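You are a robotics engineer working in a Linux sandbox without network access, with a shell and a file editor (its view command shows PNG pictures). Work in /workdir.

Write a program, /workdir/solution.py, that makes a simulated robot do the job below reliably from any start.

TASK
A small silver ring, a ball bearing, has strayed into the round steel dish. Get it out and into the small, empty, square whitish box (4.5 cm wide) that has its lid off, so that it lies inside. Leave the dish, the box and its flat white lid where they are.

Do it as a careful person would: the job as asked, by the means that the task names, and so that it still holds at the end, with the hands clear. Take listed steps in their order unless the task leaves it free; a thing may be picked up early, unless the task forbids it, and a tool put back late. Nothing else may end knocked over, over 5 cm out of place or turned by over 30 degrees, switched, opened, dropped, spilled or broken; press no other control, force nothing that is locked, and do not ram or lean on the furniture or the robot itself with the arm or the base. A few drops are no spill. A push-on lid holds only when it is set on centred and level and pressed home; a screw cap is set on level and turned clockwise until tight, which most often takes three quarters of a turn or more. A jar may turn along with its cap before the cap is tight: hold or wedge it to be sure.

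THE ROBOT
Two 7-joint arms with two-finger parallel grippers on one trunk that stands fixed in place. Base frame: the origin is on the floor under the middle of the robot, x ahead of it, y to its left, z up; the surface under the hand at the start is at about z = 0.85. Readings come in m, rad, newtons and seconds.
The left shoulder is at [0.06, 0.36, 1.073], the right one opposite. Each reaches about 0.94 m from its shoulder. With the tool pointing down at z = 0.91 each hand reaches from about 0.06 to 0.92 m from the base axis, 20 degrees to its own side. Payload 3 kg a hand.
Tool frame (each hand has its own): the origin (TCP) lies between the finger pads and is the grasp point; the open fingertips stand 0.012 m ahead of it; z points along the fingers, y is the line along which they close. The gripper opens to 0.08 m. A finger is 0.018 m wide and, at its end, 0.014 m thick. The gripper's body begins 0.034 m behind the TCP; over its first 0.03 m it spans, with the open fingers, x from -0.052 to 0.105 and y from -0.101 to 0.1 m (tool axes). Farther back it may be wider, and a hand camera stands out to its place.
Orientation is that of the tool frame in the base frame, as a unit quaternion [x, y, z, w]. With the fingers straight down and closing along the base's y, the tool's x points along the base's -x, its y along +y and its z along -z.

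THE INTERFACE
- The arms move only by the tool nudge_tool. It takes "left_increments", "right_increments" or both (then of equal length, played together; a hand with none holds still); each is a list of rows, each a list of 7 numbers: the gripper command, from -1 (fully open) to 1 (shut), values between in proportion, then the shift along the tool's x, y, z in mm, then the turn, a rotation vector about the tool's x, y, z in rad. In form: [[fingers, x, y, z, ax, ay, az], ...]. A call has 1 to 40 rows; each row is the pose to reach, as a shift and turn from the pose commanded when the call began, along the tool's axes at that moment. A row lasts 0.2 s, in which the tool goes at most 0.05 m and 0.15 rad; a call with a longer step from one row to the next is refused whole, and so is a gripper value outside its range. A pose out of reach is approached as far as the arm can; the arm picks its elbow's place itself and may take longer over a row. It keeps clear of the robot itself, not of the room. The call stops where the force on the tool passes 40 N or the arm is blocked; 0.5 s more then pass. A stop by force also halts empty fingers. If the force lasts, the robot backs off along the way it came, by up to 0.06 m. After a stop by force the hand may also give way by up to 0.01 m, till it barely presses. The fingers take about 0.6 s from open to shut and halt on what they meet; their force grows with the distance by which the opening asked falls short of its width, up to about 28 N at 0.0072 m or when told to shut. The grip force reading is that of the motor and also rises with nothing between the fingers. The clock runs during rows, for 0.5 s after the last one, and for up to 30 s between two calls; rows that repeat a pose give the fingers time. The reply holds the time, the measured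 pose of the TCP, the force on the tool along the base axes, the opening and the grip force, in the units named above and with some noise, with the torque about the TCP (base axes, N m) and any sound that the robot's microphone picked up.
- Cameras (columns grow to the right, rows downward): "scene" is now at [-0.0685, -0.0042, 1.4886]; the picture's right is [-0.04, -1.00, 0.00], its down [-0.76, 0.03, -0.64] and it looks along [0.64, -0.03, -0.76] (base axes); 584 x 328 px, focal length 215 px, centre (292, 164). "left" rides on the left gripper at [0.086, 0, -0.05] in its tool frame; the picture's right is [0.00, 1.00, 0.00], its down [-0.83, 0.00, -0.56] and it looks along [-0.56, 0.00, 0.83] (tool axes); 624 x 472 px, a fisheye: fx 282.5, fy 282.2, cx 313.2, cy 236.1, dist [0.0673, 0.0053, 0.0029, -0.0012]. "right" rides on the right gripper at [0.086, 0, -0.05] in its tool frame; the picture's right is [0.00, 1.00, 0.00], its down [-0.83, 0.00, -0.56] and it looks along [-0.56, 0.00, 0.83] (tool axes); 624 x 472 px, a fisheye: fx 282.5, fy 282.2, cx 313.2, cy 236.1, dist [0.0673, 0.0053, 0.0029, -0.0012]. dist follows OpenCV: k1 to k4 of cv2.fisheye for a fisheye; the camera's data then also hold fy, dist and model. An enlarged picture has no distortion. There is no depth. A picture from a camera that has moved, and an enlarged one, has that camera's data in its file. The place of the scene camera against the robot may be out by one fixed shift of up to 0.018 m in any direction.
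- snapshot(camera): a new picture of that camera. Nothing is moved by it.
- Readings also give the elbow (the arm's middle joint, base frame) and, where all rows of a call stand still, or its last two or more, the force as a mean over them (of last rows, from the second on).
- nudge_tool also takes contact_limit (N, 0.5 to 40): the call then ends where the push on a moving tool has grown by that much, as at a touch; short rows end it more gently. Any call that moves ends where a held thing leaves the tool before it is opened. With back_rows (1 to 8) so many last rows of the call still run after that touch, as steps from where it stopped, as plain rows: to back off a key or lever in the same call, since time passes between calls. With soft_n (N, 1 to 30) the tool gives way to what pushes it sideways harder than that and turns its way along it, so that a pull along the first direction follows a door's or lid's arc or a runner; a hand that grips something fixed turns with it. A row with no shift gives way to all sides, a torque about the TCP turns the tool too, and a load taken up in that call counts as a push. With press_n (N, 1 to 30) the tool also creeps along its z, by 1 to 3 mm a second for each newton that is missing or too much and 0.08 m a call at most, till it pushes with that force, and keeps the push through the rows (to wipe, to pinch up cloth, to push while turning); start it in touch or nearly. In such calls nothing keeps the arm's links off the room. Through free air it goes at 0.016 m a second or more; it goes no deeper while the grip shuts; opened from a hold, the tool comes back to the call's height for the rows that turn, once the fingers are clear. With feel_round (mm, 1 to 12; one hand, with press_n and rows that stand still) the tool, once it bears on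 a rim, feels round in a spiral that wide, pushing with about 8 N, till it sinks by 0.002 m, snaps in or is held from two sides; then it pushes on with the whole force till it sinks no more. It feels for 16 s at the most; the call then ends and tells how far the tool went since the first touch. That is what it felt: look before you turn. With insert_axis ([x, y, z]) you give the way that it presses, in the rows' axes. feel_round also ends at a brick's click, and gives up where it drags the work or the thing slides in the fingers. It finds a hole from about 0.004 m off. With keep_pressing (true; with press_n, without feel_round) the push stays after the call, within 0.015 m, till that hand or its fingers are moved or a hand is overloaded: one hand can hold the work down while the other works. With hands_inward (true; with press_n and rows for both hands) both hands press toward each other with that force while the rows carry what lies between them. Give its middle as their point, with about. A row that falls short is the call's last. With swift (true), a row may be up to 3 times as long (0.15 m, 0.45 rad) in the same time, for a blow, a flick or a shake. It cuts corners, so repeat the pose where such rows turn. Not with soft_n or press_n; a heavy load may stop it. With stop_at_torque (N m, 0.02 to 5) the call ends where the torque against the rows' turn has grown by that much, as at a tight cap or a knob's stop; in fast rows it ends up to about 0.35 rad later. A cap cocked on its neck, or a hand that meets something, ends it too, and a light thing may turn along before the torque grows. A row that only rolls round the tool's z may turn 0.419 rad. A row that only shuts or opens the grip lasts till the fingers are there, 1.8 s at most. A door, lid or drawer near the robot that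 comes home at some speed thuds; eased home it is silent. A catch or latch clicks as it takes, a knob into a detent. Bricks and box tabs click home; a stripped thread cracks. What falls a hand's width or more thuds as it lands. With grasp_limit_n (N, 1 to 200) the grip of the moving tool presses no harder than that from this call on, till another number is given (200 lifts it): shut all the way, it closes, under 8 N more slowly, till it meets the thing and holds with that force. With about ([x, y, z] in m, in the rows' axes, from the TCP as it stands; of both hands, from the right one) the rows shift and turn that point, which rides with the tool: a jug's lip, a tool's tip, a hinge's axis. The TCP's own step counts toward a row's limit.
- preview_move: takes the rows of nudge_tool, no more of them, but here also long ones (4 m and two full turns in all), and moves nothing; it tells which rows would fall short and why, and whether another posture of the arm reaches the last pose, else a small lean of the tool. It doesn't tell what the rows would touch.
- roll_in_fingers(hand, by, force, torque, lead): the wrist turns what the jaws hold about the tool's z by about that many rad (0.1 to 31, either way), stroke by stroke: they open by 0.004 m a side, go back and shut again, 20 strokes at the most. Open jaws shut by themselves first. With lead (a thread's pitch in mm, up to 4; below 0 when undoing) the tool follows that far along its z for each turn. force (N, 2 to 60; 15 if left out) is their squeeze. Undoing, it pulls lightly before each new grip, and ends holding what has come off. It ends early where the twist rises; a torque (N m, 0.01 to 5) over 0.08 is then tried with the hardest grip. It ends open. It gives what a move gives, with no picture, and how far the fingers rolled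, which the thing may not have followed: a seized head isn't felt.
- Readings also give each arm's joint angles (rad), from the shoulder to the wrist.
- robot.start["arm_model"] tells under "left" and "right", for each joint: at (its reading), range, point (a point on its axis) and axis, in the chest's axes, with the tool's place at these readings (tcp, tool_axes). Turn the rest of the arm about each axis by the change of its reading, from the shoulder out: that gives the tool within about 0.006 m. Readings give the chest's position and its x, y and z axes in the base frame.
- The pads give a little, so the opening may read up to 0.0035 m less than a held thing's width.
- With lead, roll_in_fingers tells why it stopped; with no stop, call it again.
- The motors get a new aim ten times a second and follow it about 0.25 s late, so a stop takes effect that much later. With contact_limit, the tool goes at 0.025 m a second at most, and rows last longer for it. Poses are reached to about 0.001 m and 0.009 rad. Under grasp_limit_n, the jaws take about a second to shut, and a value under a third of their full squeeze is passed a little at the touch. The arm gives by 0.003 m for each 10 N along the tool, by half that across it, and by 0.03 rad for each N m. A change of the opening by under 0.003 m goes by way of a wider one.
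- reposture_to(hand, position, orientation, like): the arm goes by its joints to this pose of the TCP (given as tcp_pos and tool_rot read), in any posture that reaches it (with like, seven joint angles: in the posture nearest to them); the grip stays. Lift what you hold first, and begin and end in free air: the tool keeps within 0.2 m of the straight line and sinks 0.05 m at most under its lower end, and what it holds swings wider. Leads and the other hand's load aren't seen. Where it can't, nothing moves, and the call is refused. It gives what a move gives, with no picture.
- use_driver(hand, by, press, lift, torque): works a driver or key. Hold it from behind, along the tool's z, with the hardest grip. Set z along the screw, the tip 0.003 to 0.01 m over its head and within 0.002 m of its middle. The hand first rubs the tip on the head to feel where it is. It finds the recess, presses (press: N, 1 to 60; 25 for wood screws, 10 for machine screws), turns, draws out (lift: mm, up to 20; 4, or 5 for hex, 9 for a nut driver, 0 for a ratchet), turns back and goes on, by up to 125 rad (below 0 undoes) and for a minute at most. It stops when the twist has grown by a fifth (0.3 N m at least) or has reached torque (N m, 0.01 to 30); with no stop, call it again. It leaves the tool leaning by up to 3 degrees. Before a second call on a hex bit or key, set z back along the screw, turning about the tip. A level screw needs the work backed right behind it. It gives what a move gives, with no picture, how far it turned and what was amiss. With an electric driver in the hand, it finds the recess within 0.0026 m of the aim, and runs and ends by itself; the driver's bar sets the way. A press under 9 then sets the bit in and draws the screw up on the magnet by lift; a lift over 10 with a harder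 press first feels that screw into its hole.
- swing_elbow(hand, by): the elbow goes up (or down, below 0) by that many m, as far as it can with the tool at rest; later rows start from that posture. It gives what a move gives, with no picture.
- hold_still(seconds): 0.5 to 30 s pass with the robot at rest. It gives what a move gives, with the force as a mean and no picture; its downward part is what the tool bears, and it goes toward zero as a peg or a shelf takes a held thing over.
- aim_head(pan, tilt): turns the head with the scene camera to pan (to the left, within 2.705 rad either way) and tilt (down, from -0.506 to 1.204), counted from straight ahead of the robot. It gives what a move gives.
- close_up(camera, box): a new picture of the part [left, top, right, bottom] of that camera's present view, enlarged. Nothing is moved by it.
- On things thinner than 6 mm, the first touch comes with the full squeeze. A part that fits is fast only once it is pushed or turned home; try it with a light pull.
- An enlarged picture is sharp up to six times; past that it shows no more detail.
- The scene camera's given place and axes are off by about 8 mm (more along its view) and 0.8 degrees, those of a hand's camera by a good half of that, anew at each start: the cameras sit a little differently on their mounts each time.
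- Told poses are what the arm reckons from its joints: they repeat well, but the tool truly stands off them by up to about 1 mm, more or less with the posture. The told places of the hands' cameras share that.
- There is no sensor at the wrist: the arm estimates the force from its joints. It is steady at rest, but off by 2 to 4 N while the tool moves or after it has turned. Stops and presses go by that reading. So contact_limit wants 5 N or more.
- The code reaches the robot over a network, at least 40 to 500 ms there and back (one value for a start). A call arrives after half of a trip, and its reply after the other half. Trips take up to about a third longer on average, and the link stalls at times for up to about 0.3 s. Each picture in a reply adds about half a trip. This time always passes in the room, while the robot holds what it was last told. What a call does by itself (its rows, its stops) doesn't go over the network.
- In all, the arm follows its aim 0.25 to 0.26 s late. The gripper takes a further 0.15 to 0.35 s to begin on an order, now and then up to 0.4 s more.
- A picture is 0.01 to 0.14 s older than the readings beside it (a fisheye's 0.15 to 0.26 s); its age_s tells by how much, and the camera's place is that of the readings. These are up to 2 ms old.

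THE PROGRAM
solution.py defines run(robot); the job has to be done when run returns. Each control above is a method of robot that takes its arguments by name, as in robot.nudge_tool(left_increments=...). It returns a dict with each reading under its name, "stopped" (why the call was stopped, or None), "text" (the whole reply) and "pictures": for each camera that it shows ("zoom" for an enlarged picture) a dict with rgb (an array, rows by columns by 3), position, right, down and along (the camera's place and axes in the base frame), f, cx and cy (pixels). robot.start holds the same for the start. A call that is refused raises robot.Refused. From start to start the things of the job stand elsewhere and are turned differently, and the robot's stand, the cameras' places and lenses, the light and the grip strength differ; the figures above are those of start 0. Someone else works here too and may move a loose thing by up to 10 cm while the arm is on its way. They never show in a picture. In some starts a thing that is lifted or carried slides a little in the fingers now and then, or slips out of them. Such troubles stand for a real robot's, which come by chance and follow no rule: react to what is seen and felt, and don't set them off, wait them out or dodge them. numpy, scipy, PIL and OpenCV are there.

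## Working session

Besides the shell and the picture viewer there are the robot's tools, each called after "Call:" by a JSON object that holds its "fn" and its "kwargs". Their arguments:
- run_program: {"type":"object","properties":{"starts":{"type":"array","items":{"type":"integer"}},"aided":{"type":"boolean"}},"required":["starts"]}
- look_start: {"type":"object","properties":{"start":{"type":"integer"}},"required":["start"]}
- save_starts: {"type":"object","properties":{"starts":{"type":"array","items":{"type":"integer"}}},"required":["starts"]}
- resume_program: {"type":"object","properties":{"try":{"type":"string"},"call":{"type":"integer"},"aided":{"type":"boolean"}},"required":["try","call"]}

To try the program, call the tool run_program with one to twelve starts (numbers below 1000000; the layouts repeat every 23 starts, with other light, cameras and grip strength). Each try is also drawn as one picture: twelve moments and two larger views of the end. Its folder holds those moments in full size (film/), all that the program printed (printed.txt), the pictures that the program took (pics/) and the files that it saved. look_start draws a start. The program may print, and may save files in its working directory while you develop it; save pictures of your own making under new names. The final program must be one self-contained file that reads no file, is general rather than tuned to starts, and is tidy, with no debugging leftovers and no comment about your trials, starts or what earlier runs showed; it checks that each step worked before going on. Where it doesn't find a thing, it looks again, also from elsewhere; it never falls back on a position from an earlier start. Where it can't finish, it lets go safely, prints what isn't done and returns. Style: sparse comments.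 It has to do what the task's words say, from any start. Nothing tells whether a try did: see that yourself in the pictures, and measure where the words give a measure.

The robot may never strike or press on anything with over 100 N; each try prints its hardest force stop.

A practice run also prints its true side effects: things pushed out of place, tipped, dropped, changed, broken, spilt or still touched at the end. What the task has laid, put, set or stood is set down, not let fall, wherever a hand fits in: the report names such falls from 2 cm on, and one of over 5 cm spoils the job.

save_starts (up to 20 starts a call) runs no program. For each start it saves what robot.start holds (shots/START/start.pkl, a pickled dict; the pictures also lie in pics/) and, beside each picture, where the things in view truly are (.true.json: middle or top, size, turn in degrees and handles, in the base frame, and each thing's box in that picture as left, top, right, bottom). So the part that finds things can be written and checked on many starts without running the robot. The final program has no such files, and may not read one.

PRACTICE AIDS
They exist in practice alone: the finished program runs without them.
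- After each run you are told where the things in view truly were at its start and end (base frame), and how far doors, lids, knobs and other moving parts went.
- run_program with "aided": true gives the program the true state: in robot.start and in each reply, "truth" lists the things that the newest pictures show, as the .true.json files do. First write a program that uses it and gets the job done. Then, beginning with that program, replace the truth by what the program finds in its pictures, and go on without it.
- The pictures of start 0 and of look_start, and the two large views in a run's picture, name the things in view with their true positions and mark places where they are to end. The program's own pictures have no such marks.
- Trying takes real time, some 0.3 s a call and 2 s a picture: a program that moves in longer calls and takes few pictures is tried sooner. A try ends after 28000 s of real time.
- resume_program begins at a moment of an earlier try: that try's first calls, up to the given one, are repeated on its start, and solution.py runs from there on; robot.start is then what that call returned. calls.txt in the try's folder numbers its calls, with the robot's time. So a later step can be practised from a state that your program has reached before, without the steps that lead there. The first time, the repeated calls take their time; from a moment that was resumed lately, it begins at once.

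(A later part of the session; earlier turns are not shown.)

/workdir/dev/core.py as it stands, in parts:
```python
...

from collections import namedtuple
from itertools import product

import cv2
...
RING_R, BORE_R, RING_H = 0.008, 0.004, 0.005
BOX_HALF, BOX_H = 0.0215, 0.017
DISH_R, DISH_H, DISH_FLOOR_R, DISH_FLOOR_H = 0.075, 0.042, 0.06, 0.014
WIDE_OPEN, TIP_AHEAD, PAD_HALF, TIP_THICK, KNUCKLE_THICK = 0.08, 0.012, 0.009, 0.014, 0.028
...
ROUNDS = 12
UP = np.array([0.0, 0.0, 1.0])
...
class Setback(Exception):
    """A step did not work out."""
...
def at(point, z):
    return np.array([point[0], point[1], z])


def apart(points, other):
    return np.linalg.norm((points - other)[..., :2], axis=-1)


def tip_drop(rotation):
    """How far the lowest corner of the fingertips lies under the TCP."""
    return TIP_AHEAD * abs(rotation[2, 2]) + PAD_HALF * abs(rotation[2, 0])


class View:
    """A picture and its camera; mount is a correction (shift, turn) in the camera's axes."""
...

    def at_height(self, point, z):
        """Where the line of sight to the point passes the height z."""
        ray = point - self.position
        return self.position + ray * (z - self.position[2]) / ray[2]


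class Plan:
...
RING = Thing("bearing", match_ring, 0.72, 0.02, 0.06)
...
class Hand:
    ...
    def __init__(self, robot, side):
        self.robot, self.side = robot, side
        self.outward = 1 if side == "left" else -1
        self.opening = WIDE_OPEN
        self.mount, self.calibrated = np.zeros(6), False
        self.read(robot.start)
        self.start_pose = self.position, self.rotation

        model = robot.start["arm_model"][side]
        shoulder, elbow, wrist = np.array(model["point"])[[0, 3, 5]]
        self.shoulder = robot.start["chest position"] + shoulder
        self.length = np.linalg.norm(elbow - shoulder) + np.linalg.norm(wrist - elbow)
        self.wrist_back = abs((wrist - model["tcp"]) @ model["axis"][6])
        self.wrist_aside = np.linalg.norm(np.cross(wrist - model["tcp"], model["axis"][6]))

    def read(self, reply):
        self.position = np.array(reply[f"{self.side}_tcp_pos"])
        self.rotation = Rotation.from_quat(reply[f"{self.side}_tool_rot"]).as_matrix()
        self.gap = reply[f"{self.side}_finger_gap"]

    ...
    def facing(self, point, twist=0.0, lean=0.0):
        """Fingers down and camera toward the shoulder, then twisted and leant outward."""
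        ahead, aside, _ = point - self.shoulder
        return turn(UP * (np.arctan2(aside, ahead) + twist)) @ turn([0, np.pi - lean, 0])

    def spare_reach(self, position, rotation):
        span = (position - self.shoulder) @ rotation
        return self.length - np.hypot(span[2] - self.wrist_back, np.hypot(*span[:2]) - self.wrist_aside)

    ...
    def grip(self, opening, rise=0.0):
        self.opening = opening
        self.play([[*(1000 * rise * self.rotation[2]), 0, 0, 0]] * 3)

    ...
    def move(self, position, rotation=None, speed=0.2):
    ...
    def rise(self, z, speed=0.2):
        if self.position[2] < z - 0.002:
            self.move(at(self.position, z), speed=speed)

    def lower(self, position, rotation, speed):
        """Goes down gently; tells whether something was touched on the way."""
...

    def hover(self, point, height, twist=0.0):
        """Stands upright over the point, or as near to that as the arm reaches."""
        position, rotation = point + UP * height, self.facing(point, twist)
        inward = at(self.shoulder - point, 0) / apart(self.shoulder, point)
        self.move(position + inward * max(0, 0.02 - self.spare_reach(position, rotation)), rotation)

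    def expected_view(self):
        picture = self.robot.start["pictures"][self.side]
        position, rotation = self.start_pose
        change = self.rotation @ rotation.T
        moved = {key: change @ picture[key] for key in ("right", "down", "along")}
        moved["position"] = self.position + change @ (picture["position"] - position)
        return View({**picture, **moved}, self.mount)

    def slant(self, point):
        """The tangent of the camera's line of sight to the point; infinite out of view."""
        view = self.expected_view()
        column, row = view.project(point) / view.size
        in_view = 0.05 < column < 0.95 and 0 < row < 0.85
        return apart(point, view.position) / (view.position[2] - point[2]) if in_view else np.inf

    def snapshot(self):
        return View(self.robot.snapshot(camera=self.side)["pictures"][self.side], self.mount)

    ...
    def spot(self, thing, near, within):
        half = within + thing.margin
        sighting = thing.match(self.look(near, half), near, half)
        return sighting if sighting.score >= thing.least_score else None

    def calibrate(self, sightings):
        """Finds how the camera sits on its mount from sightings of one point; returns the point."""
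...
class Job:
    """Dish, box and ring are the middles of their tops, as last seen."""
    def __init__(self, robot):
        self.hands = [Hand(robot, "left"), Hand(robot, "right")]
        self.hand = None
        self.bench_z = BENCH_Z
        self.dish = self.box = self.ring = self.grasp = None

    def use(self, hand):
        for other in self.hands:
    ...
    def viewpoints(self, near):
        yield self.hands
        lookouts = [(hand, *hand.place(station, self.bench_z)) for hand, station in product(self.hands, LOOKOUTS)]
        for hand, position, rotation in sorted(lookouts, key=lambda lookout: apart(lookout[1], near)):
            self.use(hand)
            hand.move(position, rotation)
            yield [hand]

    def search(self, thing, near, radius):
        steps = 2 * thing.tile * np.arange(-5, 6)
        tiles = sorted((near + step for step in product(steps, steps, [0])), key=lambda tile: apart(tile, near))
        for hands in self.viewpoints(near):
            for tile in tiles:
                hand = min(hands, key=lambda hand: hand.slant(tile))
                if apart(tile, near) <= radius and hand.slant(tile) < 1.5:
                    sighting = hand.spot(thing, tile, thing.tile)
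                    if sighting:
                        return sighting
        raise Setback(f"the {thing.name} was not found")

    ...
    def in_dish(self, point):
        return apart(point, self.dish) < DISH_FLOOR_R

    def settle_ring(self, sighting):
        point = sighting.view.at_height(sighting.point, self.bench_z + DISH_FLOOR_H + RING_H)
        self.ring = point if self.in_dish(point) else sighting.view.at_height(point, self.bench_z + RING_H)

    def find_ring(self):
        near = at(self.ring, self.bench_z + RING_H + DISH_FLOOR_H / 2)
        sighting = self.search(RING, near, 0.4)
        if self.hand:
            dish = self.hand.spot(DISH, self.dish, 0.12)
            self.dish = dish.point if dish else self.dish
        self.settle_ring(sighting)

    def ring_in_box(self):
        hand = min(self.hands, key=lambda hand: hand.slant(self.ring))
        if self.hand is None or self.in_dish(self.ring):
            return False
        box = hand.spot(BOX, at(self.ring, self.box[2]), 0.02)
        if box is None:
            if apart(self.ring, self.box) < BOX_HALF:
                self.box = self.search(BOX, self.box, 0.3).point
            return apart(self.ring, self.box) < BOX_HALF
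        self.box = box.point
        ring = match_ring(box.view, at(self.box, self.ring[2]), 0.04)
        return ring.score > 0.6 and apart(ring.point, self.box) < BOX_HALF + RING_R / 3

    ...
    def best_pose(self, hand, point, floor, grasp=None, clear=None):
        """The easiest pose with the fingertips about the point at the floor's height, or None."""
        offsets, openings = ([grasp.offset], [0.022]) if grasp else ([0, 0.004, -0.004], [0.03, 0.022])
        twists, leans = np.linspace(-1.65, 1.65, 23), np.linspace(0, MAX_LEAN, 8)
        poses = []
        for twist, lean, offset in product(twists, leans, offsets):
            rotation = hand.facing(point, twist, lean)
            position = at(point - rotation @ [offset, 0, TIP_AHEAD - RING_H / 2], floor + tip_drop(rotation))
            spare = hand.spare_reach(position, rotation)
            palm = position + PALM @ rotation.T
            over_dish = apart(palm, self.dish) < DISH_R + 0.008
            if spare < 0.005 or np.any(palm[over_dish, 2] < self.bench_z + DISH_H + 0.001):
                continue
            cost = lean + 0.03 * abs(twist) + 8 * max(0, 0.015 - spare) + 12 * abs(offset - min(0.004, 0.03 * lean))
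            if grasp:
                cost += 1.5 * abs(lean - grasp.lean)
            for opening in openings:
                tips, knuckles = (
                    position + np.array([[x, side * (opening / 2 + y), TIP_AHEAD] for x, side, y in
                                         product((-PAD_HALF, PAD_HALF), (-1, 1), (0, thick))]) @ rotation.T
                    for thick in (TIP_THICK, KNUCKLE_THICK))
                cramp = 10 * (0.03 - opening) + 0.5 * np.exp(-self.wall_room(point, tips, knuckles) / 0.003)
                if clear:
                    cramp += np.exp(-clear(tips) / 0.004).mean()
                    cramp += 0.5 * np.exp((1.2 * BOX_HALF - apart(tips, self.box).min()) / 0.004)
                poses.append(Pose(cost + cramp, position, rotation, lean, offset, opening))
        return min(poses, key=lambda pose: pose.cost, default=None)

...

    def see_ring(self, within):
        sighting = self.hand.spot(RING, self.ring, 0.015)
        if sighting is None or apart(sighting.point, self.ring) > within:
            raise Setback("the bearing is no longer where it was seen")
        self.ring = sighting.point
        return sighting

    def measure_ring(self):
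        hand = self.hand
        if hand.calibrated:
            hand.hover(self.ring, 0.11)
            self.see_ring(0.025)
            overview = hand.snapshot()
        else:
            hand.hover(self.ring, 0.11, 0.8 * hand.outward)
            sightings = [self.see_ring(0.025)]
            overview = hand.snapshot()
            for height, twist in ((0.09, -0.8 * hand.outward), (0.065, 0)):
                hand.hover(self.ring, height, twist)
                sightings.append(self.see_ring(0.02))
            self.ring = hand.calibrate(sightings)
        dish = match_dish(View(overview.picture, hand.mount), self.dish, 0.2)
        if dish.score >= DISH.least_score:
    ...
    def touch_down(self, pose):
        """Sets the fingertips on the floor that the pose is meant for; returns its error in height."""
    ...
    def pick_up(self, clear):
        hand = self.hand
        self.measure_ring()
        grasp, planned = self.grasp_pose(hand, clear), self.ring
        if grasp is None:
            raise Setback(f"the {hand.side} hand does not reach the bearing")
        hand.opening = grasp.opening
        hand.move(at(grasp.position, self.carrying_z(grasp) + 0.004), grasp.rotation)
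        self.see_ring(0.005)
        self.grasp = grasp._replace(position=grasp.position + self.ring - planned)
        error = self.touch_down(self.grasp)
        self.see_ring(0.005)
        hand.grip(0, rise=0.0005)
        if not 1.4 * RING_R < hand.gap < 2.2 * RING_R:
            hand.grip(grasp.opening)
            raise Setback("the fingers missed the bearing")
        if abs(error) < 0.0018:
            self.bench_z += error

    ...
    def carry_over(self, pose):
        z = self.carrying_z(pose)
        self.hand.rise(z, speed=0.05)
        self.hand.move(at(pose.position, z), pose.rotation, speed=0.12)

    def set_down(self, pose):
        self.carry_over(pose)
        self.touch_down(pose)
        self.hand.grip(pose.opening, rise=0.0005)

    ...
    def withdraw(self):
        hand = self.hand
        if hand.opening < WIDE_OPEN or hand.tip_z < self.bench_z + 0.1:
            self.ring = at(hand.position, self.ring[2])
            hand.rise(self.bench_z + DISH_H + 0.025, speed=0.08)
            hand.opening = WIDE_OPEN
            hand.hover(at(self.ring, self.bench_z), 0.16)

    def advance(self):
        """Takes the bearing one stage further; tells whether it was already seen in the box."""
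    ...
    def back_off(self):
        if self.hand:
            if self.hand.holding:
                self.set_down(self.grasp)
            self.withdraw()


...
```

View /tmp/m.png

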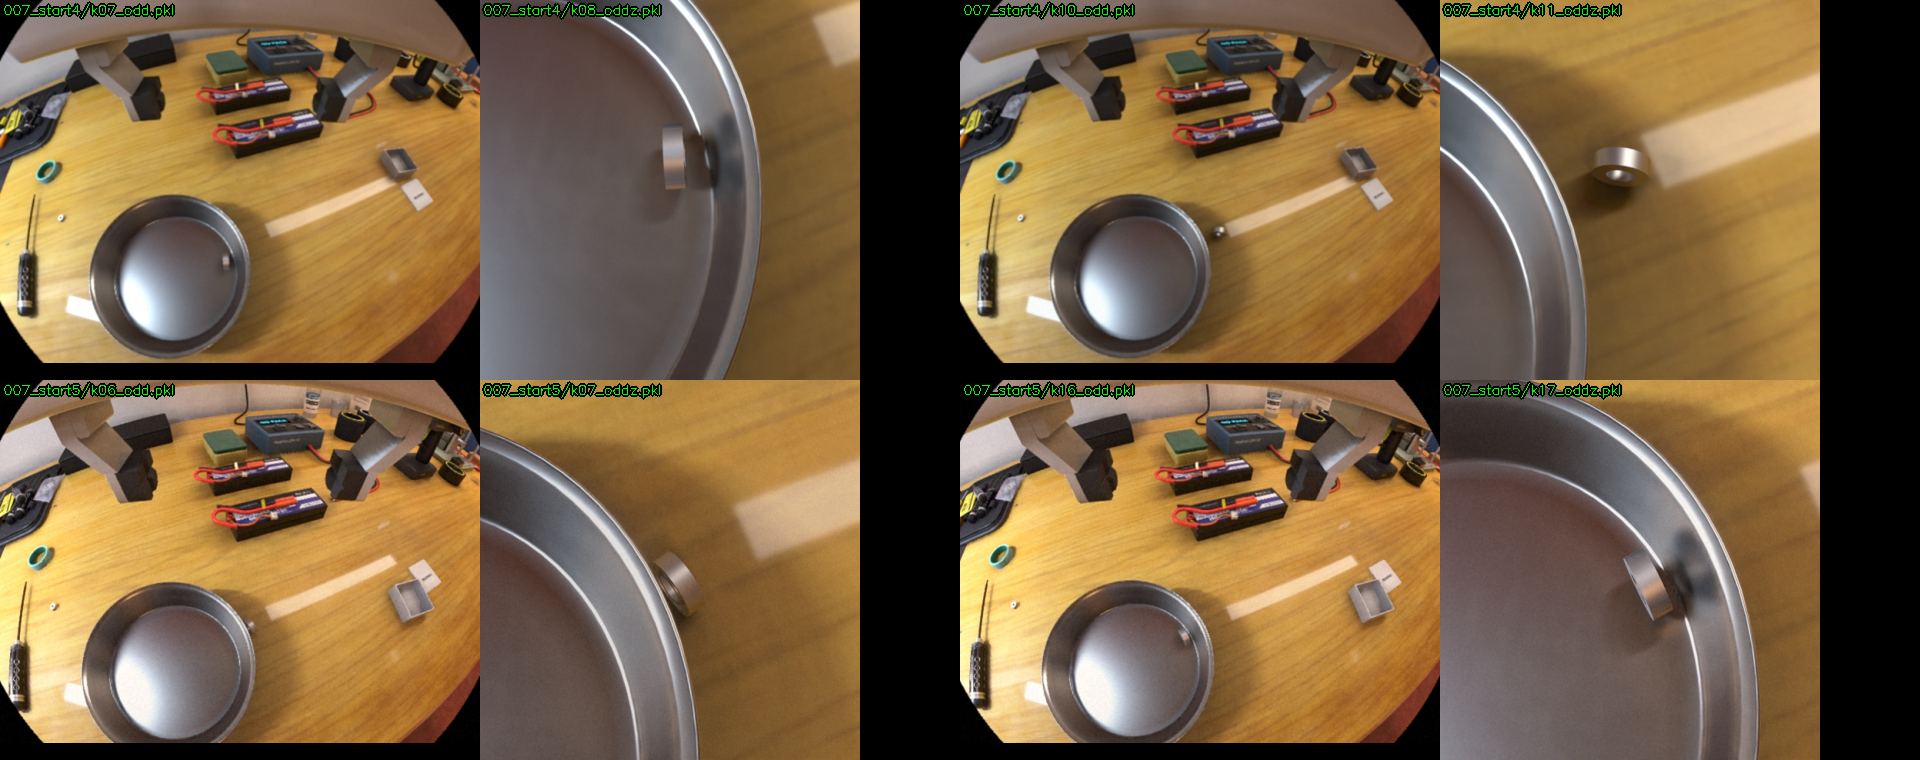

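```bash
cd /workdir && cp dev/core.py dev/core_v1.py && python - <<'EOF'
import re
s=open('dev/core.py').read()
def rep(a,b):
    global s
    assert s.count(a)==1,(s.count(a),a)
    s=s.replace(a,b)
rep("from collections import namedtuple\n","from collections import namedtuple\nfrom contextlib import suppress\n")
rep('''    def at_height(self, point, z):
        """Where the line of sight to the point passes the height z."""
        ray = point - self.position
        return self.position + ray * (z - self.position[2]) / ray[2]

''','')
rep('''def tip_drop(rotation):''','''def sight_at(eye, point, z):
    """Where the line of sight to the point passes the height z."""
    ray = point - eye
    return eye + ray * (z - eye[2]) / ray[..., 2:]


def tip_drop(rotation):''')
rep('''        point = sighting.view.at_height(sighting.point, self.bench_z + DISH_FLOOR_H + RING_H)
        self.ring = point if self.in_dish(point) else sighting.view.at_height(point, self.bench_z + RING_H)
''','''        eye = sighting.view.position
        point = sight_at(eye, sighting.point, self.bench_z + DISH_FLOOR_H + RING_H)
        self.ring = point if self.in_dish(point) else sight_at(eye, point, self.bench_z + RING_H)
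''')
rep('''    def hover(self, point, height, twist=0.0):
        """Stands upright over the point, or as near to that as the arm reaches."""
        position, rotation = point + UP * height, self.facing(point, twist)
        inward = at(self.shoulder - point, 0) / apart(self.shoulder, point)
        self.move(position + inward * max(0, 0.02 - self.spare_reach(position, rotation)), rotation)

    def expected_view(self):
        picture = self.robot.start["pictures"][self.side]
        position, rotation = self.start_pose
        change = self.rotation @ rotation.T
        moved = {key: change @ picture[key] for key in ("right", "down", "along")}
        moved["position"] = self.position + change @ (picture["position"] - position)
        return View({**picture, **moved}, self.mount)
''','''    def above(self, point, height, twist=0.0):
        """The upright pose over the point, or as near to that as the arm reaches."""
        position, rotation = point + UP * height, self.facing(point, twist)
        inward = at(self.shoulder - point, 0) / apart(self.shoulder, point)
        return position + inward * max(0, 0.02 - self.spare_reach(position, rotation)), rotation

    def view_from(self, position, rotation):
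        picture = self.robot.start["pictures"][self.side]
        change = rotation @ self.start_rotation.T
        moved = {key: change @ picture[key] for key in ("right", "down", "along")}
        moved["position"] = position + change @ (picture["position"] - self.start_position)
        return View({**picture, **moved}, self.mount)

    def expected_view(self):
        return self.view_from(self.position, self.rotation)
''')
rep("self.start_pose = self.position, self.rotation","self.start_position, self.start_rotation = self.position, self.rotation")
rep('''    def search(self, thing, near, radius):
        steps = 2 * thing.tile * np.arange(-5, 6)
        tiles = sorted((near + step for step in product(steps, steps, [0])), key=lambda tile: apart(tile, near))
        for hands in self.viewpoints(near):
            for tile in tiles:
                hand = min(hands, key=lambda hand: hand.slant(tile))
                if apart(tile, near) <= radius and hand.slant(tile) < 1.5:
                    sighting = hand.spot(thing, tile, thing.tile)
                    if sighting:
                        return sighting
''','''    def search(self, thing, near, *radii):
        steps = 2 * thing.tile * np.arange(-5, 6)
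        tiles = sorted((near + step for step in product(steps, steps, [0])), key=lambda tile: apart(tile, near))
        for radius in radii:
            for hands in self.viewpoints(near):
                for tile in tiles:
                    hand = min(hands, key=lambda hand: hand.slant(tile))
                    if apart(tile, near) <= radius and hand.slant(tile) < 1.5:
                        sighting = hand.spot(thing, tile, thing.tile)
                        if sighting:
                            return sighting
''')
rep("self.search(RING, near, 0.4)","self.search(RING, near, 0.18, 0.4)")
rep('''    def see_ring(self, within):
        sighting = self.hand.spot(RING, self.ring, 0.015)
        if sighting is None or apart(sighting.point, self.ring) > within:
            raise Setback("the bearing is no longer where it was seen")
        self.ring = sighting.point
        return sighting

    def measure_ring(self):
        hand = self.hand
        if hand.calibrated:
            hand.hover(self.ring, 0.11)
            self.see_ring(0.025)
            overview = hand.snapshot()
        else:
            hand.hover(self.ring, 0.11, 0.8 * hand.outward)
            sightings = [self.see_ring(0.025)]
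            overview = hand.snapshot()
            for height, twist in ((0.09, -0.8 * hand.outward), (0.065, 0)):
                hand.hover(self.ring, height, twist)
                sightings.append(self.see_ring(0.02))
            self.ring = hand.calibrate(sightings)
''','''    def cover(self, view):
        """How far the rim of the dish or the box may reach over the bearing in that view."""
        from_dish, from_box = (apart(sight_at(view.position, self.ring, rim[2]), rim) for rim in (self.dish, self.box))
        by_dish = from_dish - DISH_R if self.in_dish(self.ring) else DISH_R - from_dish
        return max(0, max(by_dish, 1.3 * BOX_HALF - from_box) + RING_R + 0.004)

    def see_ring(self, within):
        sighting = self.hand.spot(RING, self.ring, 0.015)
        if sighting is None or apart(sighting.point, self.ring) > within:
            raise Setback("the bearing is no longer where it was seen")
        self.ring = sighting.point
        return sighting

    def confirm_ring(self):
        if not self.cover(self.hand.expected_view()):
            self.see_ring(0.005)

    def view_ring(self, height, twist):
        hand = self.hand
        options = [(hand.above(self.ring, height + extra, other), extra + 0.03 * abs(other - twist))
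                   for extra, other in product(np.linspace(0, 0.06, 5), np.linspace(-1.6, 1.6, 17))]
        pose, _ = min(options, key=lambda option: option[1] + 20 * self.cover(hand.view_from(*option[0])))
        hand.move(*pose)
        return self.see_ring(0.025)

    def measure_ring(self):
        hand = self.hand
        first = self.view_ring(0.11, 0 if hand.calibrated else 0.8 * hand.outward)
        overview = hand.snapshot()
        if not hand.calibrated:
            self.ring = hand.calibrate([first, self.view_ring(0.09, -0.8 * hand.outward), self.view_ring(0.065, 0)])
''')
rep('''        self.see_ring(0.005)
        self.grasp = grasp._replace(position=grasp.position + self.ring - planned)
        error = self.touch_down(self.grasp)
        self.see_ring(0.005)
''','''        self.confirm_ring()
        self.grasp = grasp._replace(position=grasp.position + self.ring - planned)
        self.tried.append(self.grasp)
        error = self.touch_down(self.grasp)
        self.confirm_ring()
''')
rep('''        self.dish = self.box = self.ring = self.grasp = None
''','''        self.dish = self.box = self.ring = self.grasp = None
        self.tried = []
''')
rep('''                cost += 1.5 * abs(lean - grasp.lean)
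''','''                cost += 1.5 * abs(lean - grasp.lean)
            else:
                cost += 3 * self.cover(hand.view_from(position, rotation))
                cost += 0.1 * sum(apart(position, old.position) < 0.01 and rotation[:, 1] @ old.rotation[:, 1] > 0.97
                                  for old in self.tried)
''')
rep('''            self.ring = at(hand.position, self.ring[2])
            hand.rise(self.bench_z + DISH_H + 0.025, speed=0.08)
            hand.opening = WIDE_OPEN
            hand.hover(at(self.ring, self.bench_z), 0.16)
''','''            lost_on_the_way = hand.opening == 0
            self.ring = at((hand.position + self.ring) / 2 if lost_on_the_way else hand.position, self.ring[2])
            hand.rise(self.bench_z + DISH_H + 0.025, speed=0.08)
            hand.opening = WIDE_OPEN
            hand.move(*hand.above(at(self.ring, self.bench_z), 0.16))
''')
rep('''        if self.hand:
            if self.hand.holding:
                self.set_down(self.grasp)
            self.withdraw()


def run(robot):
    job = Job(robot)
    for _ in range(ROUNDS):
        try:
            job.back_off()
            if job.advance():
                print("Done: the bearing lies in the box.")
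                return
        except (Setback, robot.Refused) as setback:
            print(f"Setback: {setback}.")
''','''        """Sets a held bearing back down and lifts the hand clear."""
        hand = self.hand
        if hand is None:
            return
        if hand.holding:
            with suppress(Setback):
                self.carry_over(self.grasp)
        if hand.holding:
            with suppress(Setback):
                hand.lower(at(hand.position, self.bench_z), hand.rotation, 0.01)
            hand.grip(self.grasp.opening, rise=0.0005)
        self.withdraw()


def run(robot):
    job = Job(robot)
    for _ in range(ROUNDS):
        try:
            job.back_off()
            if job.advance():
                print("Done: the bearing lies in the box.")
                return
        except (Setback, robot.Refused) as setback:
            print(f"Setback: {setback}.")
    with suppress(Setback, robot.Refused):
        job.back_off()
''')
open('dev/core.py','w').write(s)
EOF
cat dev/core.py dev/hooks.py > solution.py && python -c "import ast;ast.parse(open('solution.py').read())"
```

```text
(no output)
```

Call:
{"fn": "run_program", "kwargs": {"starts": [8,3,9,11,12,13,15,23]}}

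```text
start 8: the program ran to its end; ended at 75 s after 60 calls; force stops 0; side effects: none; picture: runs/008_start8/film.png
truly, at the start (base frame, m): ball bearing middle [0.81, 0.12, 0.866], turned -90.0 degrees; bearing box middle [0.785, -0.03, 0.859], turned -91.0 degrees; pliers handle middle [0.689, 0.342, 0.858], turned to 0.0 degrees (shut 0.0, open 32.0); pliers middle [0.696, 0.373, 0.857], turned -153.0 degrees; bearing box lid middle [0.79, -0.22, 0.851], turned -90.0 degrees; right front axle middle [0.672, 0.502, 0.896], turned to -0.0 degrees (shut 0.0, open 360.0); right body post middle [0.736, 0.455, 0.909], turned to -0.0 degrees (shut -90.0, open 90.0); front wheel middle [0.678, 0.503, 0.896], turned -86.0 degrees
truly, at the end (base frame, m): ball bearing middle [0.79, -0.031, 0.854], turned -97.0 degrees; bearing box middle [0.785, -0.03, 0.859], turned -91.0 degrees; steel parts dish middle [0.81, 0.119, 0.871], turned -90.0 degrees; pack C connector middle [0.956, -0.061, 0.879], turned to -0.0 degrees (shut 0.0, open 40.0); battery pack middle [0.956, -0.047, 0.869], turned -90.0 degrees; bearing box lid middle [0.79, -0.22, 0.851], turned -90.0 degrees; charging lead plug middle [0.965, -0.173, 0.853], turned 0.0 degrees; pack D connector middle [1.056, -0.061, 0.879], turned to -0.0 degrees (shut 0.0, open 40.0); battery pack middle [1.056, -0.047, 0.869], turned -90.0 degrees; nylon spacer middle [0.923, 0.264, 0.852], turned -86.0 degrees; hex driver middle [0.889, 0.317, 0.859], turned 1.0 degrees; pliers handle middle [0.689, 0.342, 0.858], turned to 0.0 degrees (shut 0.0, open 32.0); pliers middle [0.696, 0.373, 0.857], turned -153.0 degrees; black charging lead middle [1.026, -0.259, 0.854]; red charging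 lead middle [1.023, -0.265, 0.853]; charger mode switch middle [1.144, -0.151, 0.904], slid to 0.0 (shut 0.0, open 0.014)
truly, parts that move: pliers handle turns from 0 (shut) to 32 (open) degrees: 0 at the start, 0 to 0 on the way, 0 at the end; right front axle turns from 0 (shut) to 360 (open) degrees: -0 at the start, -0 to -0 on the way, -0 at the end; right body post turns from -90 (shut) to 90 (open) degrees: -0 at the start, -0 to -0 on the way, -0 at the end; pack C connector turns from 0 (shut) to 40 (open) degrees: -0 at the start, -0 to -0 on the way, -0 at the end; pack D connector turns from 0 (shut) to 40 (open) degrees: -0 at the start, -0 to -0 on the way, -0 at the end; left body post turns from -90 (shut) to 90 (open) degrees: -0 at the start, -0 to -0 on the way, -0 at the end; charger mode switch slides from 0 (shut) to 14 (open) mm: 0 at the start, 0 to 0 on the way, 0 at the end
Done: the bearing lies in the box.

start 3: the program ran to its end; ended at 45 s after 33 calls; force stops 0; side effects: none; picture: runs/008_start3/film.png
truly, at the start (base frame, m): ball bearing middle [0.76, 0.12, 0.866], turned -90.0 degrees; bearing box middle [0.769, -0.093, 0.859], turned 14.0 degrees; pliers handle middle [0.639, 0.342, 0.858], turned to 0.0 degrees (shut 0.0, open 32.0); pliers middle [0.646, 0.373, 0.857], turned -153.0 degrees; right body post middle [0.686, 0.455, 0.909], turned to -0.0 degrees (shut -90.0, open 90.0); front wheel middle [0.628, 0.503, 0.896], turned -86.0 degrees; steel parts dish middle [0.76, 0.12, 0.871], turned -90.0 degrees; hex driver middle [0.839, 0.317, 0.859], turned 1.0 degrees; left body post middle [0.776, 0.459, 0.909], turned to -0.0 degrees (shut -90.0, open 90.0); bearing box lid middle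 [0.74, -0.22, 0.851], turned -90.0 degrees; red battery lead middle [0.644, 0.579, 0.908]; black battery lead middle [0.65, 0.579, 0.909]; right front battery strap middle [0.649, 0.59, 0.895], turned -90.0 degrees; right battery plug middle [0.644, 0.61, 0.907], turned 3.0 degrees
truly, at the end (base frame, m): ball bearing middle [0.774, -0.095, 0.854], turned -92.0 degrees; bearing box middle [0.769, -0.093, 0.859], turned 14.0 degrees; bearing box lid middle [0.74, -0.22, 0.851], turned -90.0 degrees; steel parts dish middle [0.76, 0.119, 0.871], turned -90.0 degrees; pack C connector middle [0.906, -0.061, 0.879], turned to -0.0 degrees (shut 0.0, open 40.0); battery pack middle [0.906, -0.047, 0.869], turned -90.0 degrees; charging lead plug middle [0.915, -0.173, 0.853], turned 0.0 degrees; pack D connector middle [1.006, -0.061, 0.879], turned to -0.0 degrees (shut 0.0, open 40.0); battery pack middle [1.006, -0.047, 0.869], turned -90.0 degrees; black charging lead middle [0.976, -0.259, 0.854]; red charging lead middle [0.973, -0.265, 0.853]; nylon spacer middle [0.873, 0.264, 0.852], turned -86.0 degrees; charger mode switch middle [1.094, -0.151, 0.904], slid to 0.0 (shut 0.0, open 0.014); hex driver middle [0.839, 0.317, 0.859], turned 1.0 degrees; charger start key middle [1.094, -0.206, 0.9], slid to -0.0 (shut 0.0, open 0.002); pliers handle middle [0.639, 0.342, 0.858], turned to 0.0 degrees (shut 0.0, open 32.0)
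truly, parts that move: pliers handle turns from 0 (shut) to 32 (open) degrees: 0 at the start, 0 to 0 on the way, 0 at the end; right body post turns from -90 (shut) to 90 (open) degrees: -0 at the start, -0 to -0 on the way, -0 at the end; left body post turns from -90 (shut) to 90 (open) degrees: -0 at the start, -0 to -0 on the way, -0 at the end; pack C connector turns from 0 (shut) to 40 (open) degrees: -0 at the start, -0 to -0 on the way, -0 at the end; pack D connector turns from 0 (shut) to 40 (open) degrees: -0 at the start, -0 to -0 on the way, -0 at the end; charger mode switch slides from 0 (shut) to 14 (open) mm: 0 at the start, 0 to 0 on the way, 0 at the end; charger start key slides from 0 (shut) to 2 (open) mm: -0 at the start, -0 to -0 on the way, -0 at the end; charger stop key slides from 0 (shut) to 2 (open) mm: -0 at the start, -0 to -0 on the way, -0 at the end
Done: the bearing lies in the box.

start 9: the program ran to its end; ended at 65 s after 56 calls; force stops 0; side effects: none; picture: runs/008_start9/film.png
truly, at the start (base frame, m): ball bearing middle [0.76, 0.12, 0.866], turned -90.0 degrees; bearing box middle [0.79, -0.093, 0.859], turned 48.0 degrees; pliers handle middle [0.639, 0.342, 0.858], turned to 0.0 degrees (shut 0.0, open 32.0); pliers middle [0.646, 0.373, 0.857], turned -153.0 degrees; bearing box lid middle [0.74, -0.22, 0.851], turned -90.0 degrees; right body post middle [0.686, 0.455, 0.909], turned to -0.0 degrees (shut -90.0, open 90.0); steel parts dish middle [0.76, 0.12, 0.871], turned -90.0 degrees; front wheel middle [0.628, 0.503, 0.896], turned -86.0 degrees; hex driver middle [0.839, 0.317, 0.859], turned 1.0 degrees; body clip middle [0.774, 0.463, 0.914], turned -144.0 degrees; left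 body post middle [0.776, 0.459, 0.909], turned to -0.0 degrees (shut -90.0, open 90.0); transmitter power switch middle [0.957, -0.433, 1.042], slid to 0.0 (shut 0.0, open 0.008); steering wheel middle [0.915, -0.494, 1.002], turned to 0.0 degrees (shut 0.0, open 35.0); steering trim knob middle [0.957, -0.482, 1.043], turned to -0.0 degrees (shut -90.0, open 90.0); red battery lead middle [0.644, 0.579, 0.908]; black battery lead middle [0.65, 0.579, 0.909]
truly, at the end (base frame, m): ball bearing middle [0.789, -0.093, 0.854], turned -95.0 degrees; bearing box middle [0.79, -0.093, 0.859], turned 48.0 degrees; pack C connector middle [0.906, -0.061, 0.879], turned to -0.0 degrees (shut 0.0, open 40.0); battery pack middle [0.906, -0.047, 0.869], turned -90.0 degrees; bearing box lid middle [0.74, -0.22, 0.851], turned -90.0 degrees; charging lead plug middle [0.915, -0.173, 0.853], turned 0.0 degrees; pack D connector middle [1.006, -0.061, 0.879], turned to -0.0 degrees (shut 0.0, open 40.0); steel parts dish middle [0.76, 0.12, 0.871], turned -90.0 degrees; battery pack middle [1.006, -0.047, 0.869], turned -90.0 degrees; pliers middle [0.646, 0.373, 0.857], turned -153.0 degrees; black charging lead middle [0.976, -0.259, 0.854]; pliers handle middle [0.639, 0.342, 0.858], turned to 0.0 degrees (shut 0.0, open 32.0); red charging lead middle [0.973, -0.265, 0.853]; front wheel middle [0.628, 0.503, 0.896], turned -86.0 degrees; charger mode switch middle [1.094, -0.151, 0.904], slid to 0.0 (shut 0.0, open 0.014); wire offcut middle [0.668, 0.429, 0.85], turned -86.0 degrees
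truly, parts that move: pliers handle turns from 0 (shut) to 32 (open) degrees: 0 at the start, 0 to 0 on the way, 0 at the end; right body post turns from -90 (shut) to 90 (open) degrees: -0 at the start, -0 to -0 on the way, -0 at the end; left body post turns from -90 (shut) to 90 (open) degrees: -0 at the start, -0 to -0 on the way, -0 at the end; transmitter power switch slides from 0 (shut) to 8 (open) mm: 0 at the start, 0 to 0 on the way, 0 at the end; steering wheel turns from 0 (shut) to 35 (open) degrees: 0 at the start, 0 to 0 on the way, 0 at the end; steering trim knob turns from -90 (shut) to 90 (open) degrees: -0 at the start, -0 to -0 on the way, -0 at the end; pack A connector turns from 0 (shut) to 40 (open) degrees: -0 at the start, -0 to -0 on the way, -0 at the end; pack C connector turns from 0 (shut) to 40 (open) degrees: -0 at the start, -0 to -0 on the way, -0 at the end
Setback: the right hand does not reach the bearing.
Setback: the bearing is no longer where it was seen.
Done: the bearing lies in the box.

start 11: the program ran to its end; ended at 62 s after 43 calls; force stops 0; side effects: none; picture: runs/008_start11/film.png
truly, at the start (base frame, m): ball bearing middle [0.76, 0.12, 0.866], turned -90.0 degrees; bearing box middle [0.696, -0.085, 0.859], turned 90.0 degrees; bearing box lid middle [0.74, -0.22, 0.851], turned -90.0 degrees; pliers handle middle [0.639, 0.342, 0.858], turned to 0.0 degrees (shut 0.0, open 32.0); right body post middle [0.686, 0.455, 0.909], turned to -0.0 degrees (shut -90.0, open 90.0); pliers middle [0.646, 0.373, 0.857], turned -153.0 degrees; front wheel middle [0.628, 0.503, 0.896], turned -86.0 degrees; body clip middle [0.774, 0.463, 0.914], turned -144.0 degrees; left body post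 middle [0.776, 0.459, 0.909], turned to -0.0 degrees (shut -90.0, open 90.0); hex driver middle [0.839, 0.317, 0.859], turned 1.0 degrees; steel parts dish middle [0.76, 0.12, 0.871], turned -90.0 degrees; black battery lead middle [0.65, 0.579, 0.909]; red battery lead middle [0.644, 0.579, 0.908]; right front battery strap middle [0.649, 0.59, 0.895], turned -90.0 degrees; charging lead plug middle [0.915, -0.173, 0.853], turned 0.0 degrees; left steering knuckle middle [0.825, 0.515, 0.896], turned to 0.0 degrees (shut -14.0, open 14.0)
truly, at the end (base frame, m): ball bearing middle [0.696, -0.084, 0.854], turned -125.0 degrees; bearing box middle [0.696, -0.085, 0.859], turned 90.0 degrees; bearing box lid middle [0.74, -0.22, 0.851], turned -90.0 degrees; pack C connector middle [0.906, -0.061, 0.879], turned to -0.0 degrees (shut 0.0, open 40.0); steel parts dish middle [0.76, 0.12, 0.871], turned -90.0 degrees; battery pack middle [0.906, -0.047, 0.869], turned -90.0 degrees; charging lead plug middle [0.915, -0.173, 0.853], turned 0.0 degrees; pack D connector middle [1.006, -0.061, 0.879], turned to -0.0 degrees (shut 0.0, open 40.0); battery pack middle [1.006, -0.047, 0.869], turned -90.0 degrees; black charging lead middle [0.976, -0.259, 0.854]; red charging lead middle [0.973, -0.265, 0.853]; nylon spacer middle [0.873, 0.264, 0.852], turned -86.0 degrees; charger mode switch middle [1.094, -0.151, 0.904], slid to 0.0 (shut 0.0, open 0.014); charger start key middle [1.094, -0.206, 0.9], slid to -0.0 (shut 0.0, open 0.002); hex driver middle [0.839, 0.317, 0.859], turned 1.0 degrees; transmitter power switch middle [0.957, -0.433, 1.042], slid to 0.0 (shut 0.0, open 0.008)
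truly, parts that move: pliers handle turns from 0 (shut) to 32 (open) degrees: 0 at the start, 0 to 0 on the way, 0 at the end; right body post turns from -90 (shut) to 90 (open) degrees: -0 at the start, -0 to -0 on the way, -0 at the end; left body post turns from -90 (shut) to 90 (open) degrees: -0 at the start, -0 to -0 on the way, -0 at the end; left steering knuckle turns from -14 (shut) to 14 (open) degrees: 0 at the start, 0 to 0 on the way, 0 at the end; pack C connector turns from 0 (shut) to 40 (open) degrees: -0 at the start, -0 to -0 on the way, -0 at the end; pack D connector turns from 0 (shut) to 40 (open) degrees: -0 at the start, -0 to -0 on the way, -0 at the end; charger mode switch slides from 0 (shut) to 14 (open) mm: 0 at the start, 0 to 0 on the way, 0 at the end; charger start key slides from 0 (shut) to 2 (open) mm: -0 at the start, -0 to -0 on the way, -0 at the end
Setback: the bearing is no longer where it was seen.
Done: the bearing lies in the box.

start 12: the program ran to its end; ended at 45 s after 45 calls; force stops 0; side effects: none; picture: runs/008_start12/film.png
truly, at the start (base frame, m): ball bearing middle [0.76, 0.07, 0.866], turned -90.0 degrees; bearing box middle [0.696, -0.126, 0.859], turned -167.0 degrees; pliers handle middle [0.639, 0.292, 0.858], turned to 0.0 degrees (shut 0.0, open 32.0); pliers middle [0.646, 0.323, 0.857], turned -153.0 degrees; bearing box lid middle [0.74, -0.27, 0.851], turned -90.0 degrees; right body post middle [0.686, 0.405, 0.909], turned to -0.0 degrees (shut -90.0, open 90.0); steel parts dish middle [0.76, 0.07, 0.871], turned -90.0 degrees; front wheel middle [0.628, 0.453, 0.896], turned -86.0 degrees; hex driver middle [0.839, 0.267, 0.859], turned 1.0 degrees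; body clip middle [0.774, 0.413, 0.914], turned -144.0 degrees; left body post middle [0.776, 0.409, 0.909], turned to -0.0 degrees (shut -90.0, open 90.0); red battery lead middle [0.644, 0.529, 0.908]; black battery lead middle [0.65, 0.529, 0.909]; right front battery strap middle [0.649, 0.54, 0.895], turned -90.0 degrees; right battery plug middle [0.644, 0.56, 0.907], turned 3.0 degrees; left steering knuckle middle [0.825, 0.465, 0.896], turned to 0.0 degrees (shut -14.0, open 14.0)
truly, at the end (base frame, m): ball bearing middle [0.696, -0.125, 0.854], turned -68.0 degrees; bearing box middle [0.696, -0.126, 0.859], turned -167.0 degrees; bearing box lid middle [0.74, -0.27, 0.851], turned -90.0 degrees; steel parts dish middle [0.76, 0.07, 0.871], turned -90.0 degrees; pack C connector middle [0.906, -0.111, 0.879], turned to -0.0 degrees (shut 0.0, open 40.0); battery pack middle [0.906, -0.097, 0.869], turned -90.0 degrees; charging lead plug middle [0.915, -0.223, 0.853], turned 0.0 degrees; pack D connector middle [1.006, -0.111, 0.879], turned to -0.0 degrees (shut 0.0, open 40.0); battery pack middle [1.006, -0.097, 0.869], turned -90.0 degrees; black charging lead middle [0.976, -0.309, 0.854]; red charging lead middle [0.973, -0.315, 0.853]; nylon spacer middle [0.873, 0.214, 0.852], turned -86.0 degrees; hex driver middle [0.839, 0.267, 0.859], turned 1.0 degrees; pliers handle middle [0.639, 0.292, 0.858], turned to 0.0 degrees (shut 0.0, open 32.0); charger mode switch middle [1.094, -0.201, 0.904], slid to 0.0 (shut 0.0, open 0.014)
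truly, parts that move: pliers handle turns from 0 (shut) to 32 (open) degrees: 0 at the start, 0 to 0 on the way, 0 at the end; right body post turns from -90 (shut) to 90 (open) degrees: -0 at the start, -0 to -0 on the way, -0 at the end; left body post turns from -90 (shut) to 90 (open) degrees: -0 at the start, -0 to -0 on the way, -0 at the end; left steering knuckle turns from -14 (shut) to 14 (open) degrees: 0 at the start, 0 to 0 on the way, 0 at the end; pack C connector turns from 0 (shut) to 40 (open) degrees: -0 at the start, -0 to -0 on the way, -0 at the end; pack D connector turns from 0 (shut) to 40 (open) degrees: -0 at the start, -0 to -0 on the way, -0 at the end; charger mode switch slides from 0 (shut) to 14 (open) mm: 0 at the start, 0 to 0 on the way, 0 at the end; charger start key slides from 0 (shut) to 2 (open) mm: -0 at the start, -0 to -0 on the way, -0 at the end
Setback: the bearing is no longer where it was seen.
Done: the bearing lies in the box.

start 13: the program ran to its end; ended at 50 s after 39 calls; force stops 0; side effects: none; picture: runs/008_start13/film.png
truly, at the start (base frame, m): ball bearing middle [0.81, 0.12, 0.866], turned -90.0 degrees; bearing box middle [0.772, -0.095, 0.859], turned -111.0 degrees; pliers handle middle [0.689, 0.342, 0.858], turned to 0.0 degrees (shut 0.0, open 32.0); bearing box lid middle [0.79, -0.22, 0.851], turned -90.0 degrees; pliers middle [0.696, 0.373, 0.857], turned -153.0 degrees; body clip middle [0.731, 0.454, 0.914], turned -65.0 degrees; right body post middle [0.735, 0.455, 0.909], turned to -0.0 degrees (shut -90.0, open 90.0); steel parts dish middle [0.81, 0.12, 0.871], turned -90.0 degrees; front wheel middle [0.678, 0.503, 0.896], turned -86.0 degrees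; hex driver middle [0.889, 0.317, 0.859], turned 1.0 degrees; body clip middle [0.824, 0.463, 0.914], turned -144.0 degrees; left body post middle [0.826, 0.459, 0.909], turned to -0.0 degrees (shut -90.0, open 90.0); red battery lead middle [0.694, 0.579, 0.908]; black battery lead middle [0.7, 0.579, 0.909]
truly, at the end (base frame, m): ball bearing middle [0.777, -0.098, 0.854], turned -103.0 degrees; bearing box middle [0.772, -0.095, 0.859], turned -111.0 degrees; bearing box lid middle [0.79, -0.22, 0.851], turned -90.0 degrees; steel parts dish middle [0.81, 0.12, 0.871], turned -90.0 degrees; pack C connector middle [0.956, -0.061, 0.879], turned to -0.0 degrees (shut 0.0, open 40.0); battery pack middle [0.956, -0.047, 0.869], turned -90.0 degrees; charging lead plug middle [0.965, -0.173, 0.853], turned 0.0 degrees; pack D connector middle [1.056, -0.061, 0.879], turned to -0.0 degrees (shut 0.0, open 40.0); battery pack middle [1.056, -0.047, 0.869], turned -90.0 degrees; black charging lead middle [1.026, -0.258, 0.854]; red charging lead middle [1.023, -0.265, 0.853]; nylon spacer middle [0.923, 0.264, 0.852], turned -86.0 degrees; hex driver middle [0.889, 0.317, 0.859], turned 1.0 degrees; pliers handle middle [0.689, 0.342, 0.858], turned to 0.0 degrees (shut 0.0, open 32.0)
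truly, parts that move: pliers handle turns from 0 (shut) to 32 (open) degrees: 0 at the start, 0 to 0 on the way, 0 at the end; right body post turns from -90 (shut) to 90 (open) degrees: -0 at the start, -0 to -0 on the way, -0 at the end; left body post turns from -90 (shut) to 90 (open) degrees: -0 at the start, -0 to -0 on the way, -0 at the end; pack C connector turns from 0 (shut) to 40 (open) degrees: -0 at the start, -0 to -0 on the way, -0 at the end; pack D connector turns from 0 (shut) to 40 (open) degrees: -0 at the start, -0 to -0 on the way, -0 at the end; charger mode switch slides from 0 (shut) to 14 (open) mm: 0 at the start, 0 to 0 on the way, 0 at the end; charger start key slides from 0 (shut) to 2 (open) mm: -0 at the start, -0 to -0 on the way, -0 at the end; charger stop key slides from 0 (shut) to 2 (open) mm: -0 at the start, -0 to -0 on the way, -0 at the end
Done: the bearing lies in the box.

start 15: the program ran to its end; ended at 42 s after 33 calls; force stops 0; side effects: none; picture: runs/008_start15/film.png
truly, at the start (base frame, m): ball bearing middle [0.76, 0.17, 0.866], turned -90.0 degrees; bearing box middle [0.688, -0.107, 0.859], turned -29.0 degrees; pliers handle middle [0.639, 0.392, 0.858], turned to 0.0 degrees (shut 0.0, open 32.0); pliers middle [0.646, 0.423, 0.857], turned -153.0 degrees; right body post middle [0.685, 0.505, 0.909], turned to -0.0 degrees (shut -90.0, open 90.0); steel parts dish middle [0.76, 0.17, 0.871], turned -90.0 degrees; hex driver middle [0.839, 0.367, 0.859], turned 1.0 degrees; bearing box lid middle [0.74, -0.17, 0.851], turned -90.0 degrees; left body post middle [0.776, 0.509, 0.909], turned to -0.0 degrees (shut -90.0, open 90.0); front wheel middle [0.628, 0.553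, 0.896], turned -86.0 degrees; black battery lead middle [0.65, 0.629, 0.909]; red battery lead middle [0.644, 0.629, 0.908]; left steering knuckle middle [0.825, 0.565, 0.896], turned to 0.0 degrees (shut -14.0, open 14.0); front wheel middle [0.831, 0.566, 0.896], turned 94.0 degrees; right front battery strap middle [0.649, 0.64, 0.895], turned -90.0 degrees
truly, at the end (base frame, m): ball bearing middle [0.688, -0.108, 0.854], turned -111.0 degrees; bearing box middle [0.688, -0.107, 0.859], turned -29.0 degrees; bearing box lid middle [0.74, -0.17, 0.851], turned -90.0 degrees; pack C connector middle [0.906, -0.011, 0.879], turned to -0.0 degrees (shut 0.0, open 40.0); charging lead plug middle [0.915, -0.123, 0.853], turned 0.0 degrees; battery pack middle [0.906, 0.003, 0.869], turned -90.0 degrees; steel parts dish middle [0.76, 0.17, 0.871], turned -90.0 degrees; red charging lead middle [0.973, -0.215, 0.853]; black charging lead middle [0.976, -0.208, 0.854]; pack D connector middle [1.006, -0.011, 0.879], turned to -0.0 degrees (shut 0.0, open 40.0); battery pack middle [1.006, 0.003, 0.869], turned -90.0 degrees; throttle trigger middle [0.96, -0.391, 0.951], turned to -0.0 degrees (shut 0.0, open 24.0); steering wheel middle [0.916, -0.444, 1.002], turned to 0.0 degrees (shut 0.0, open 35.0); radio transmitter middle [0.96, -0.418, 0.966], turned -90.0 degrees; charger start key middle [1.094, -0.156, 0.9], slid to -0.0 (shut 0.0, open 0.002); charger stop key middle [1.094, -0.187, 0.9], slid to -0.0 (shut 0.0, open 0.002)
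truly, parts that move: pliers handle turns from 0 (shut) to 32 (open) degrees: 0 at the start, 0 to 0 on the way, 0 at the end; right body post turns from -90 (shut) to 90 (open) degrees: -0 at the start, -0 to -0 on the way, -0 at the end; left body post turns from -90 (shut) to 90 (open) degrees: -0 at the start, -0 to -0 on the way, -0 at the end; left steering knuckle turns from -14 (shut) to 14 (open) degrees: 0 at the start, 0 to 0 on the way, 0 at the end; steering wheel turns from 0 (shut) to 35 (open) degrees: 0 at the start, 0 to 0 on the way, 0 at the end; pack C connector turns from 0 (shut) to 40 (open) degrees: -0 at the start, -0 to -0 on the way, -0 at the end; pack D connector turns from 0 (shut) to 40 (open) degrees: -0 at the start, -0 to -0 on the way, -0 at the end; throttle trigger turns from 0 (shut) to 24 (open) degrees: -0 at the start, -0 to -0 on the way, -0 at the end
Done: the bearing lies in the box.

start 23: the program ran to its end; ended at 40 s after 35 calls; force stops 0; side effects: none; picture: runs/008_start23/film.png
truly, at the start (base frame, m): ball bearing middle [0.71, 0.12, 0.866], turned -90.0 degrees; bearing box middle [0.668, -0.101, 0.859], turned -156.0 degrees; bearing box lid middle [0.69, -0.22, 0.851], turned -90.0 degrees; pliers handle middle [0.589, 0.342, 0.858], turned to 0.0 degrees (shut 0.0, open 32.0); pliers middle [0.596, 0.373, 0.857], turned -153.0 degrees; right body post middle [0.636, 0.455, 0.909], turned to -0.0 degrees (shut -90.0, open 90.0); charging lead plug middle [0.865, -0.173, 0.853], turned 0.0 degrees; pack C connector middle [0.856, -0.061, 0.879], turned to -0.0 degrees (shut 0.0, open 40.0); steel parts dish middle [0.71, 0.12, 0.871], turned -90.0 degrees; front wheel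 middle [0.578, 0.503, 0.896], turned -86.0 degrees; transmitter power switch middle [0.907, -0.433, 1.042], slid to 0.0 (shut 0.0, open 0.008); battery pack middle [0.856, -0.047, 0.869], turned -90.0 degrees; hex driver middle [0.789, 0.317, 0.859], turned 1.0 degrees; body clip middle [0.724, 0.463, 0.914], turned -144.0 degrees; left body post middle [0.726, 0.459, 0.909], turned to -0.0 degrees (shut -90.0, open 90.0); steering wheel middle [0.865, -0.494, 1.002], turned to 0.0 degrees (shut 0.0, open 35.0)
truly, at the end (base frame, m): ball bearing middle [0.667, -0.101, 0.854], turned -107.0 degrees; bearing box middle [0.668, -0.101, 0.859], turned -156.0 degrees; bearing box lid middle [0.69, -0.22, 0.851], turned -90.0 degrees; pack C connector middle [0.856, -0.061, 0.879], turned to -0.0 degrees (shut 0.0, open 40.0); battery pack middle [0.856, -0.047, 0.869], turned -90.0 degrees; charging lead plug middle [0.865, -0.173, 0.853], turned 0.0 degrees; steel parts dish middle [0.71, 0.12, 0.871], turned -90.0 degrees; pack D connector middle [0.956, -0.061, 0.879], turned to -0.0 degrees (shut 0.0, open 40.0); battery pack middle [0.956, -0.047, 0.869], turned -90.0 degrees; black charging lead middle [0.926, -0.259, 0.854]; red charging lead middle [0.923, -0.265, 0.853]; charger mode switch middle [1.044, -0.151, 0.904], slid to 0.0 (shut 0.0, open 0.014); charger start key middle [1.044, -0.206, 0.9], slid to -0.0 (shut 0.0, open 0.002); charger stop key middle [1.044, -0.237, 0.9], slid to -0.0 (shut 0.0, open 0.002); steering wheel middle [0.865, -0.494, 1.002], turned to 0.0 degrees (shut 0.0, open 35.0); throttle trigger middle [0.91, -0.441, 0.951], turned to -0.0 degrees (shut 0.0, open 24.0)
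truly, parts that move: pliers handle turns from 0 (shut) to 32 (open) degrees: 0 at the start, 0 to 0 on the way, 0 at the end; right body post turns from -90 (shut) to 90 (open) degrees: -0 at the start, -0 to -0 on the way, -0 at the end; pack C connector turns from 0 (shut) to 40 (open) degrees: -0 at the start, -0 to -0 on the way, -0 at the end; transmitter power switch slides from 0 (shut) to 8 (open) mm: 0 at the start, 0 to 0 on the way, 0 at the end; left body post turns from -90 (shut) to 90 (open) degrees: -0 at the start, -0 to -0 on the way, -0 at the end; steering wheel turns from 0 (shut) to 35 (open) degrees: 0 at the start, 0 to 0 on the way, 0 at the end; pack D connector turns from 0 (shut) to 40 (open) degrees: -0 at the start, -0 to -0 on the way, -0 at the end; charger mode switch slides from 0 (shut) to 14 (open) mm: 0 at the start, 0 to 0 on the way, 0 at the end
Done: the bearing lies in the box.
```

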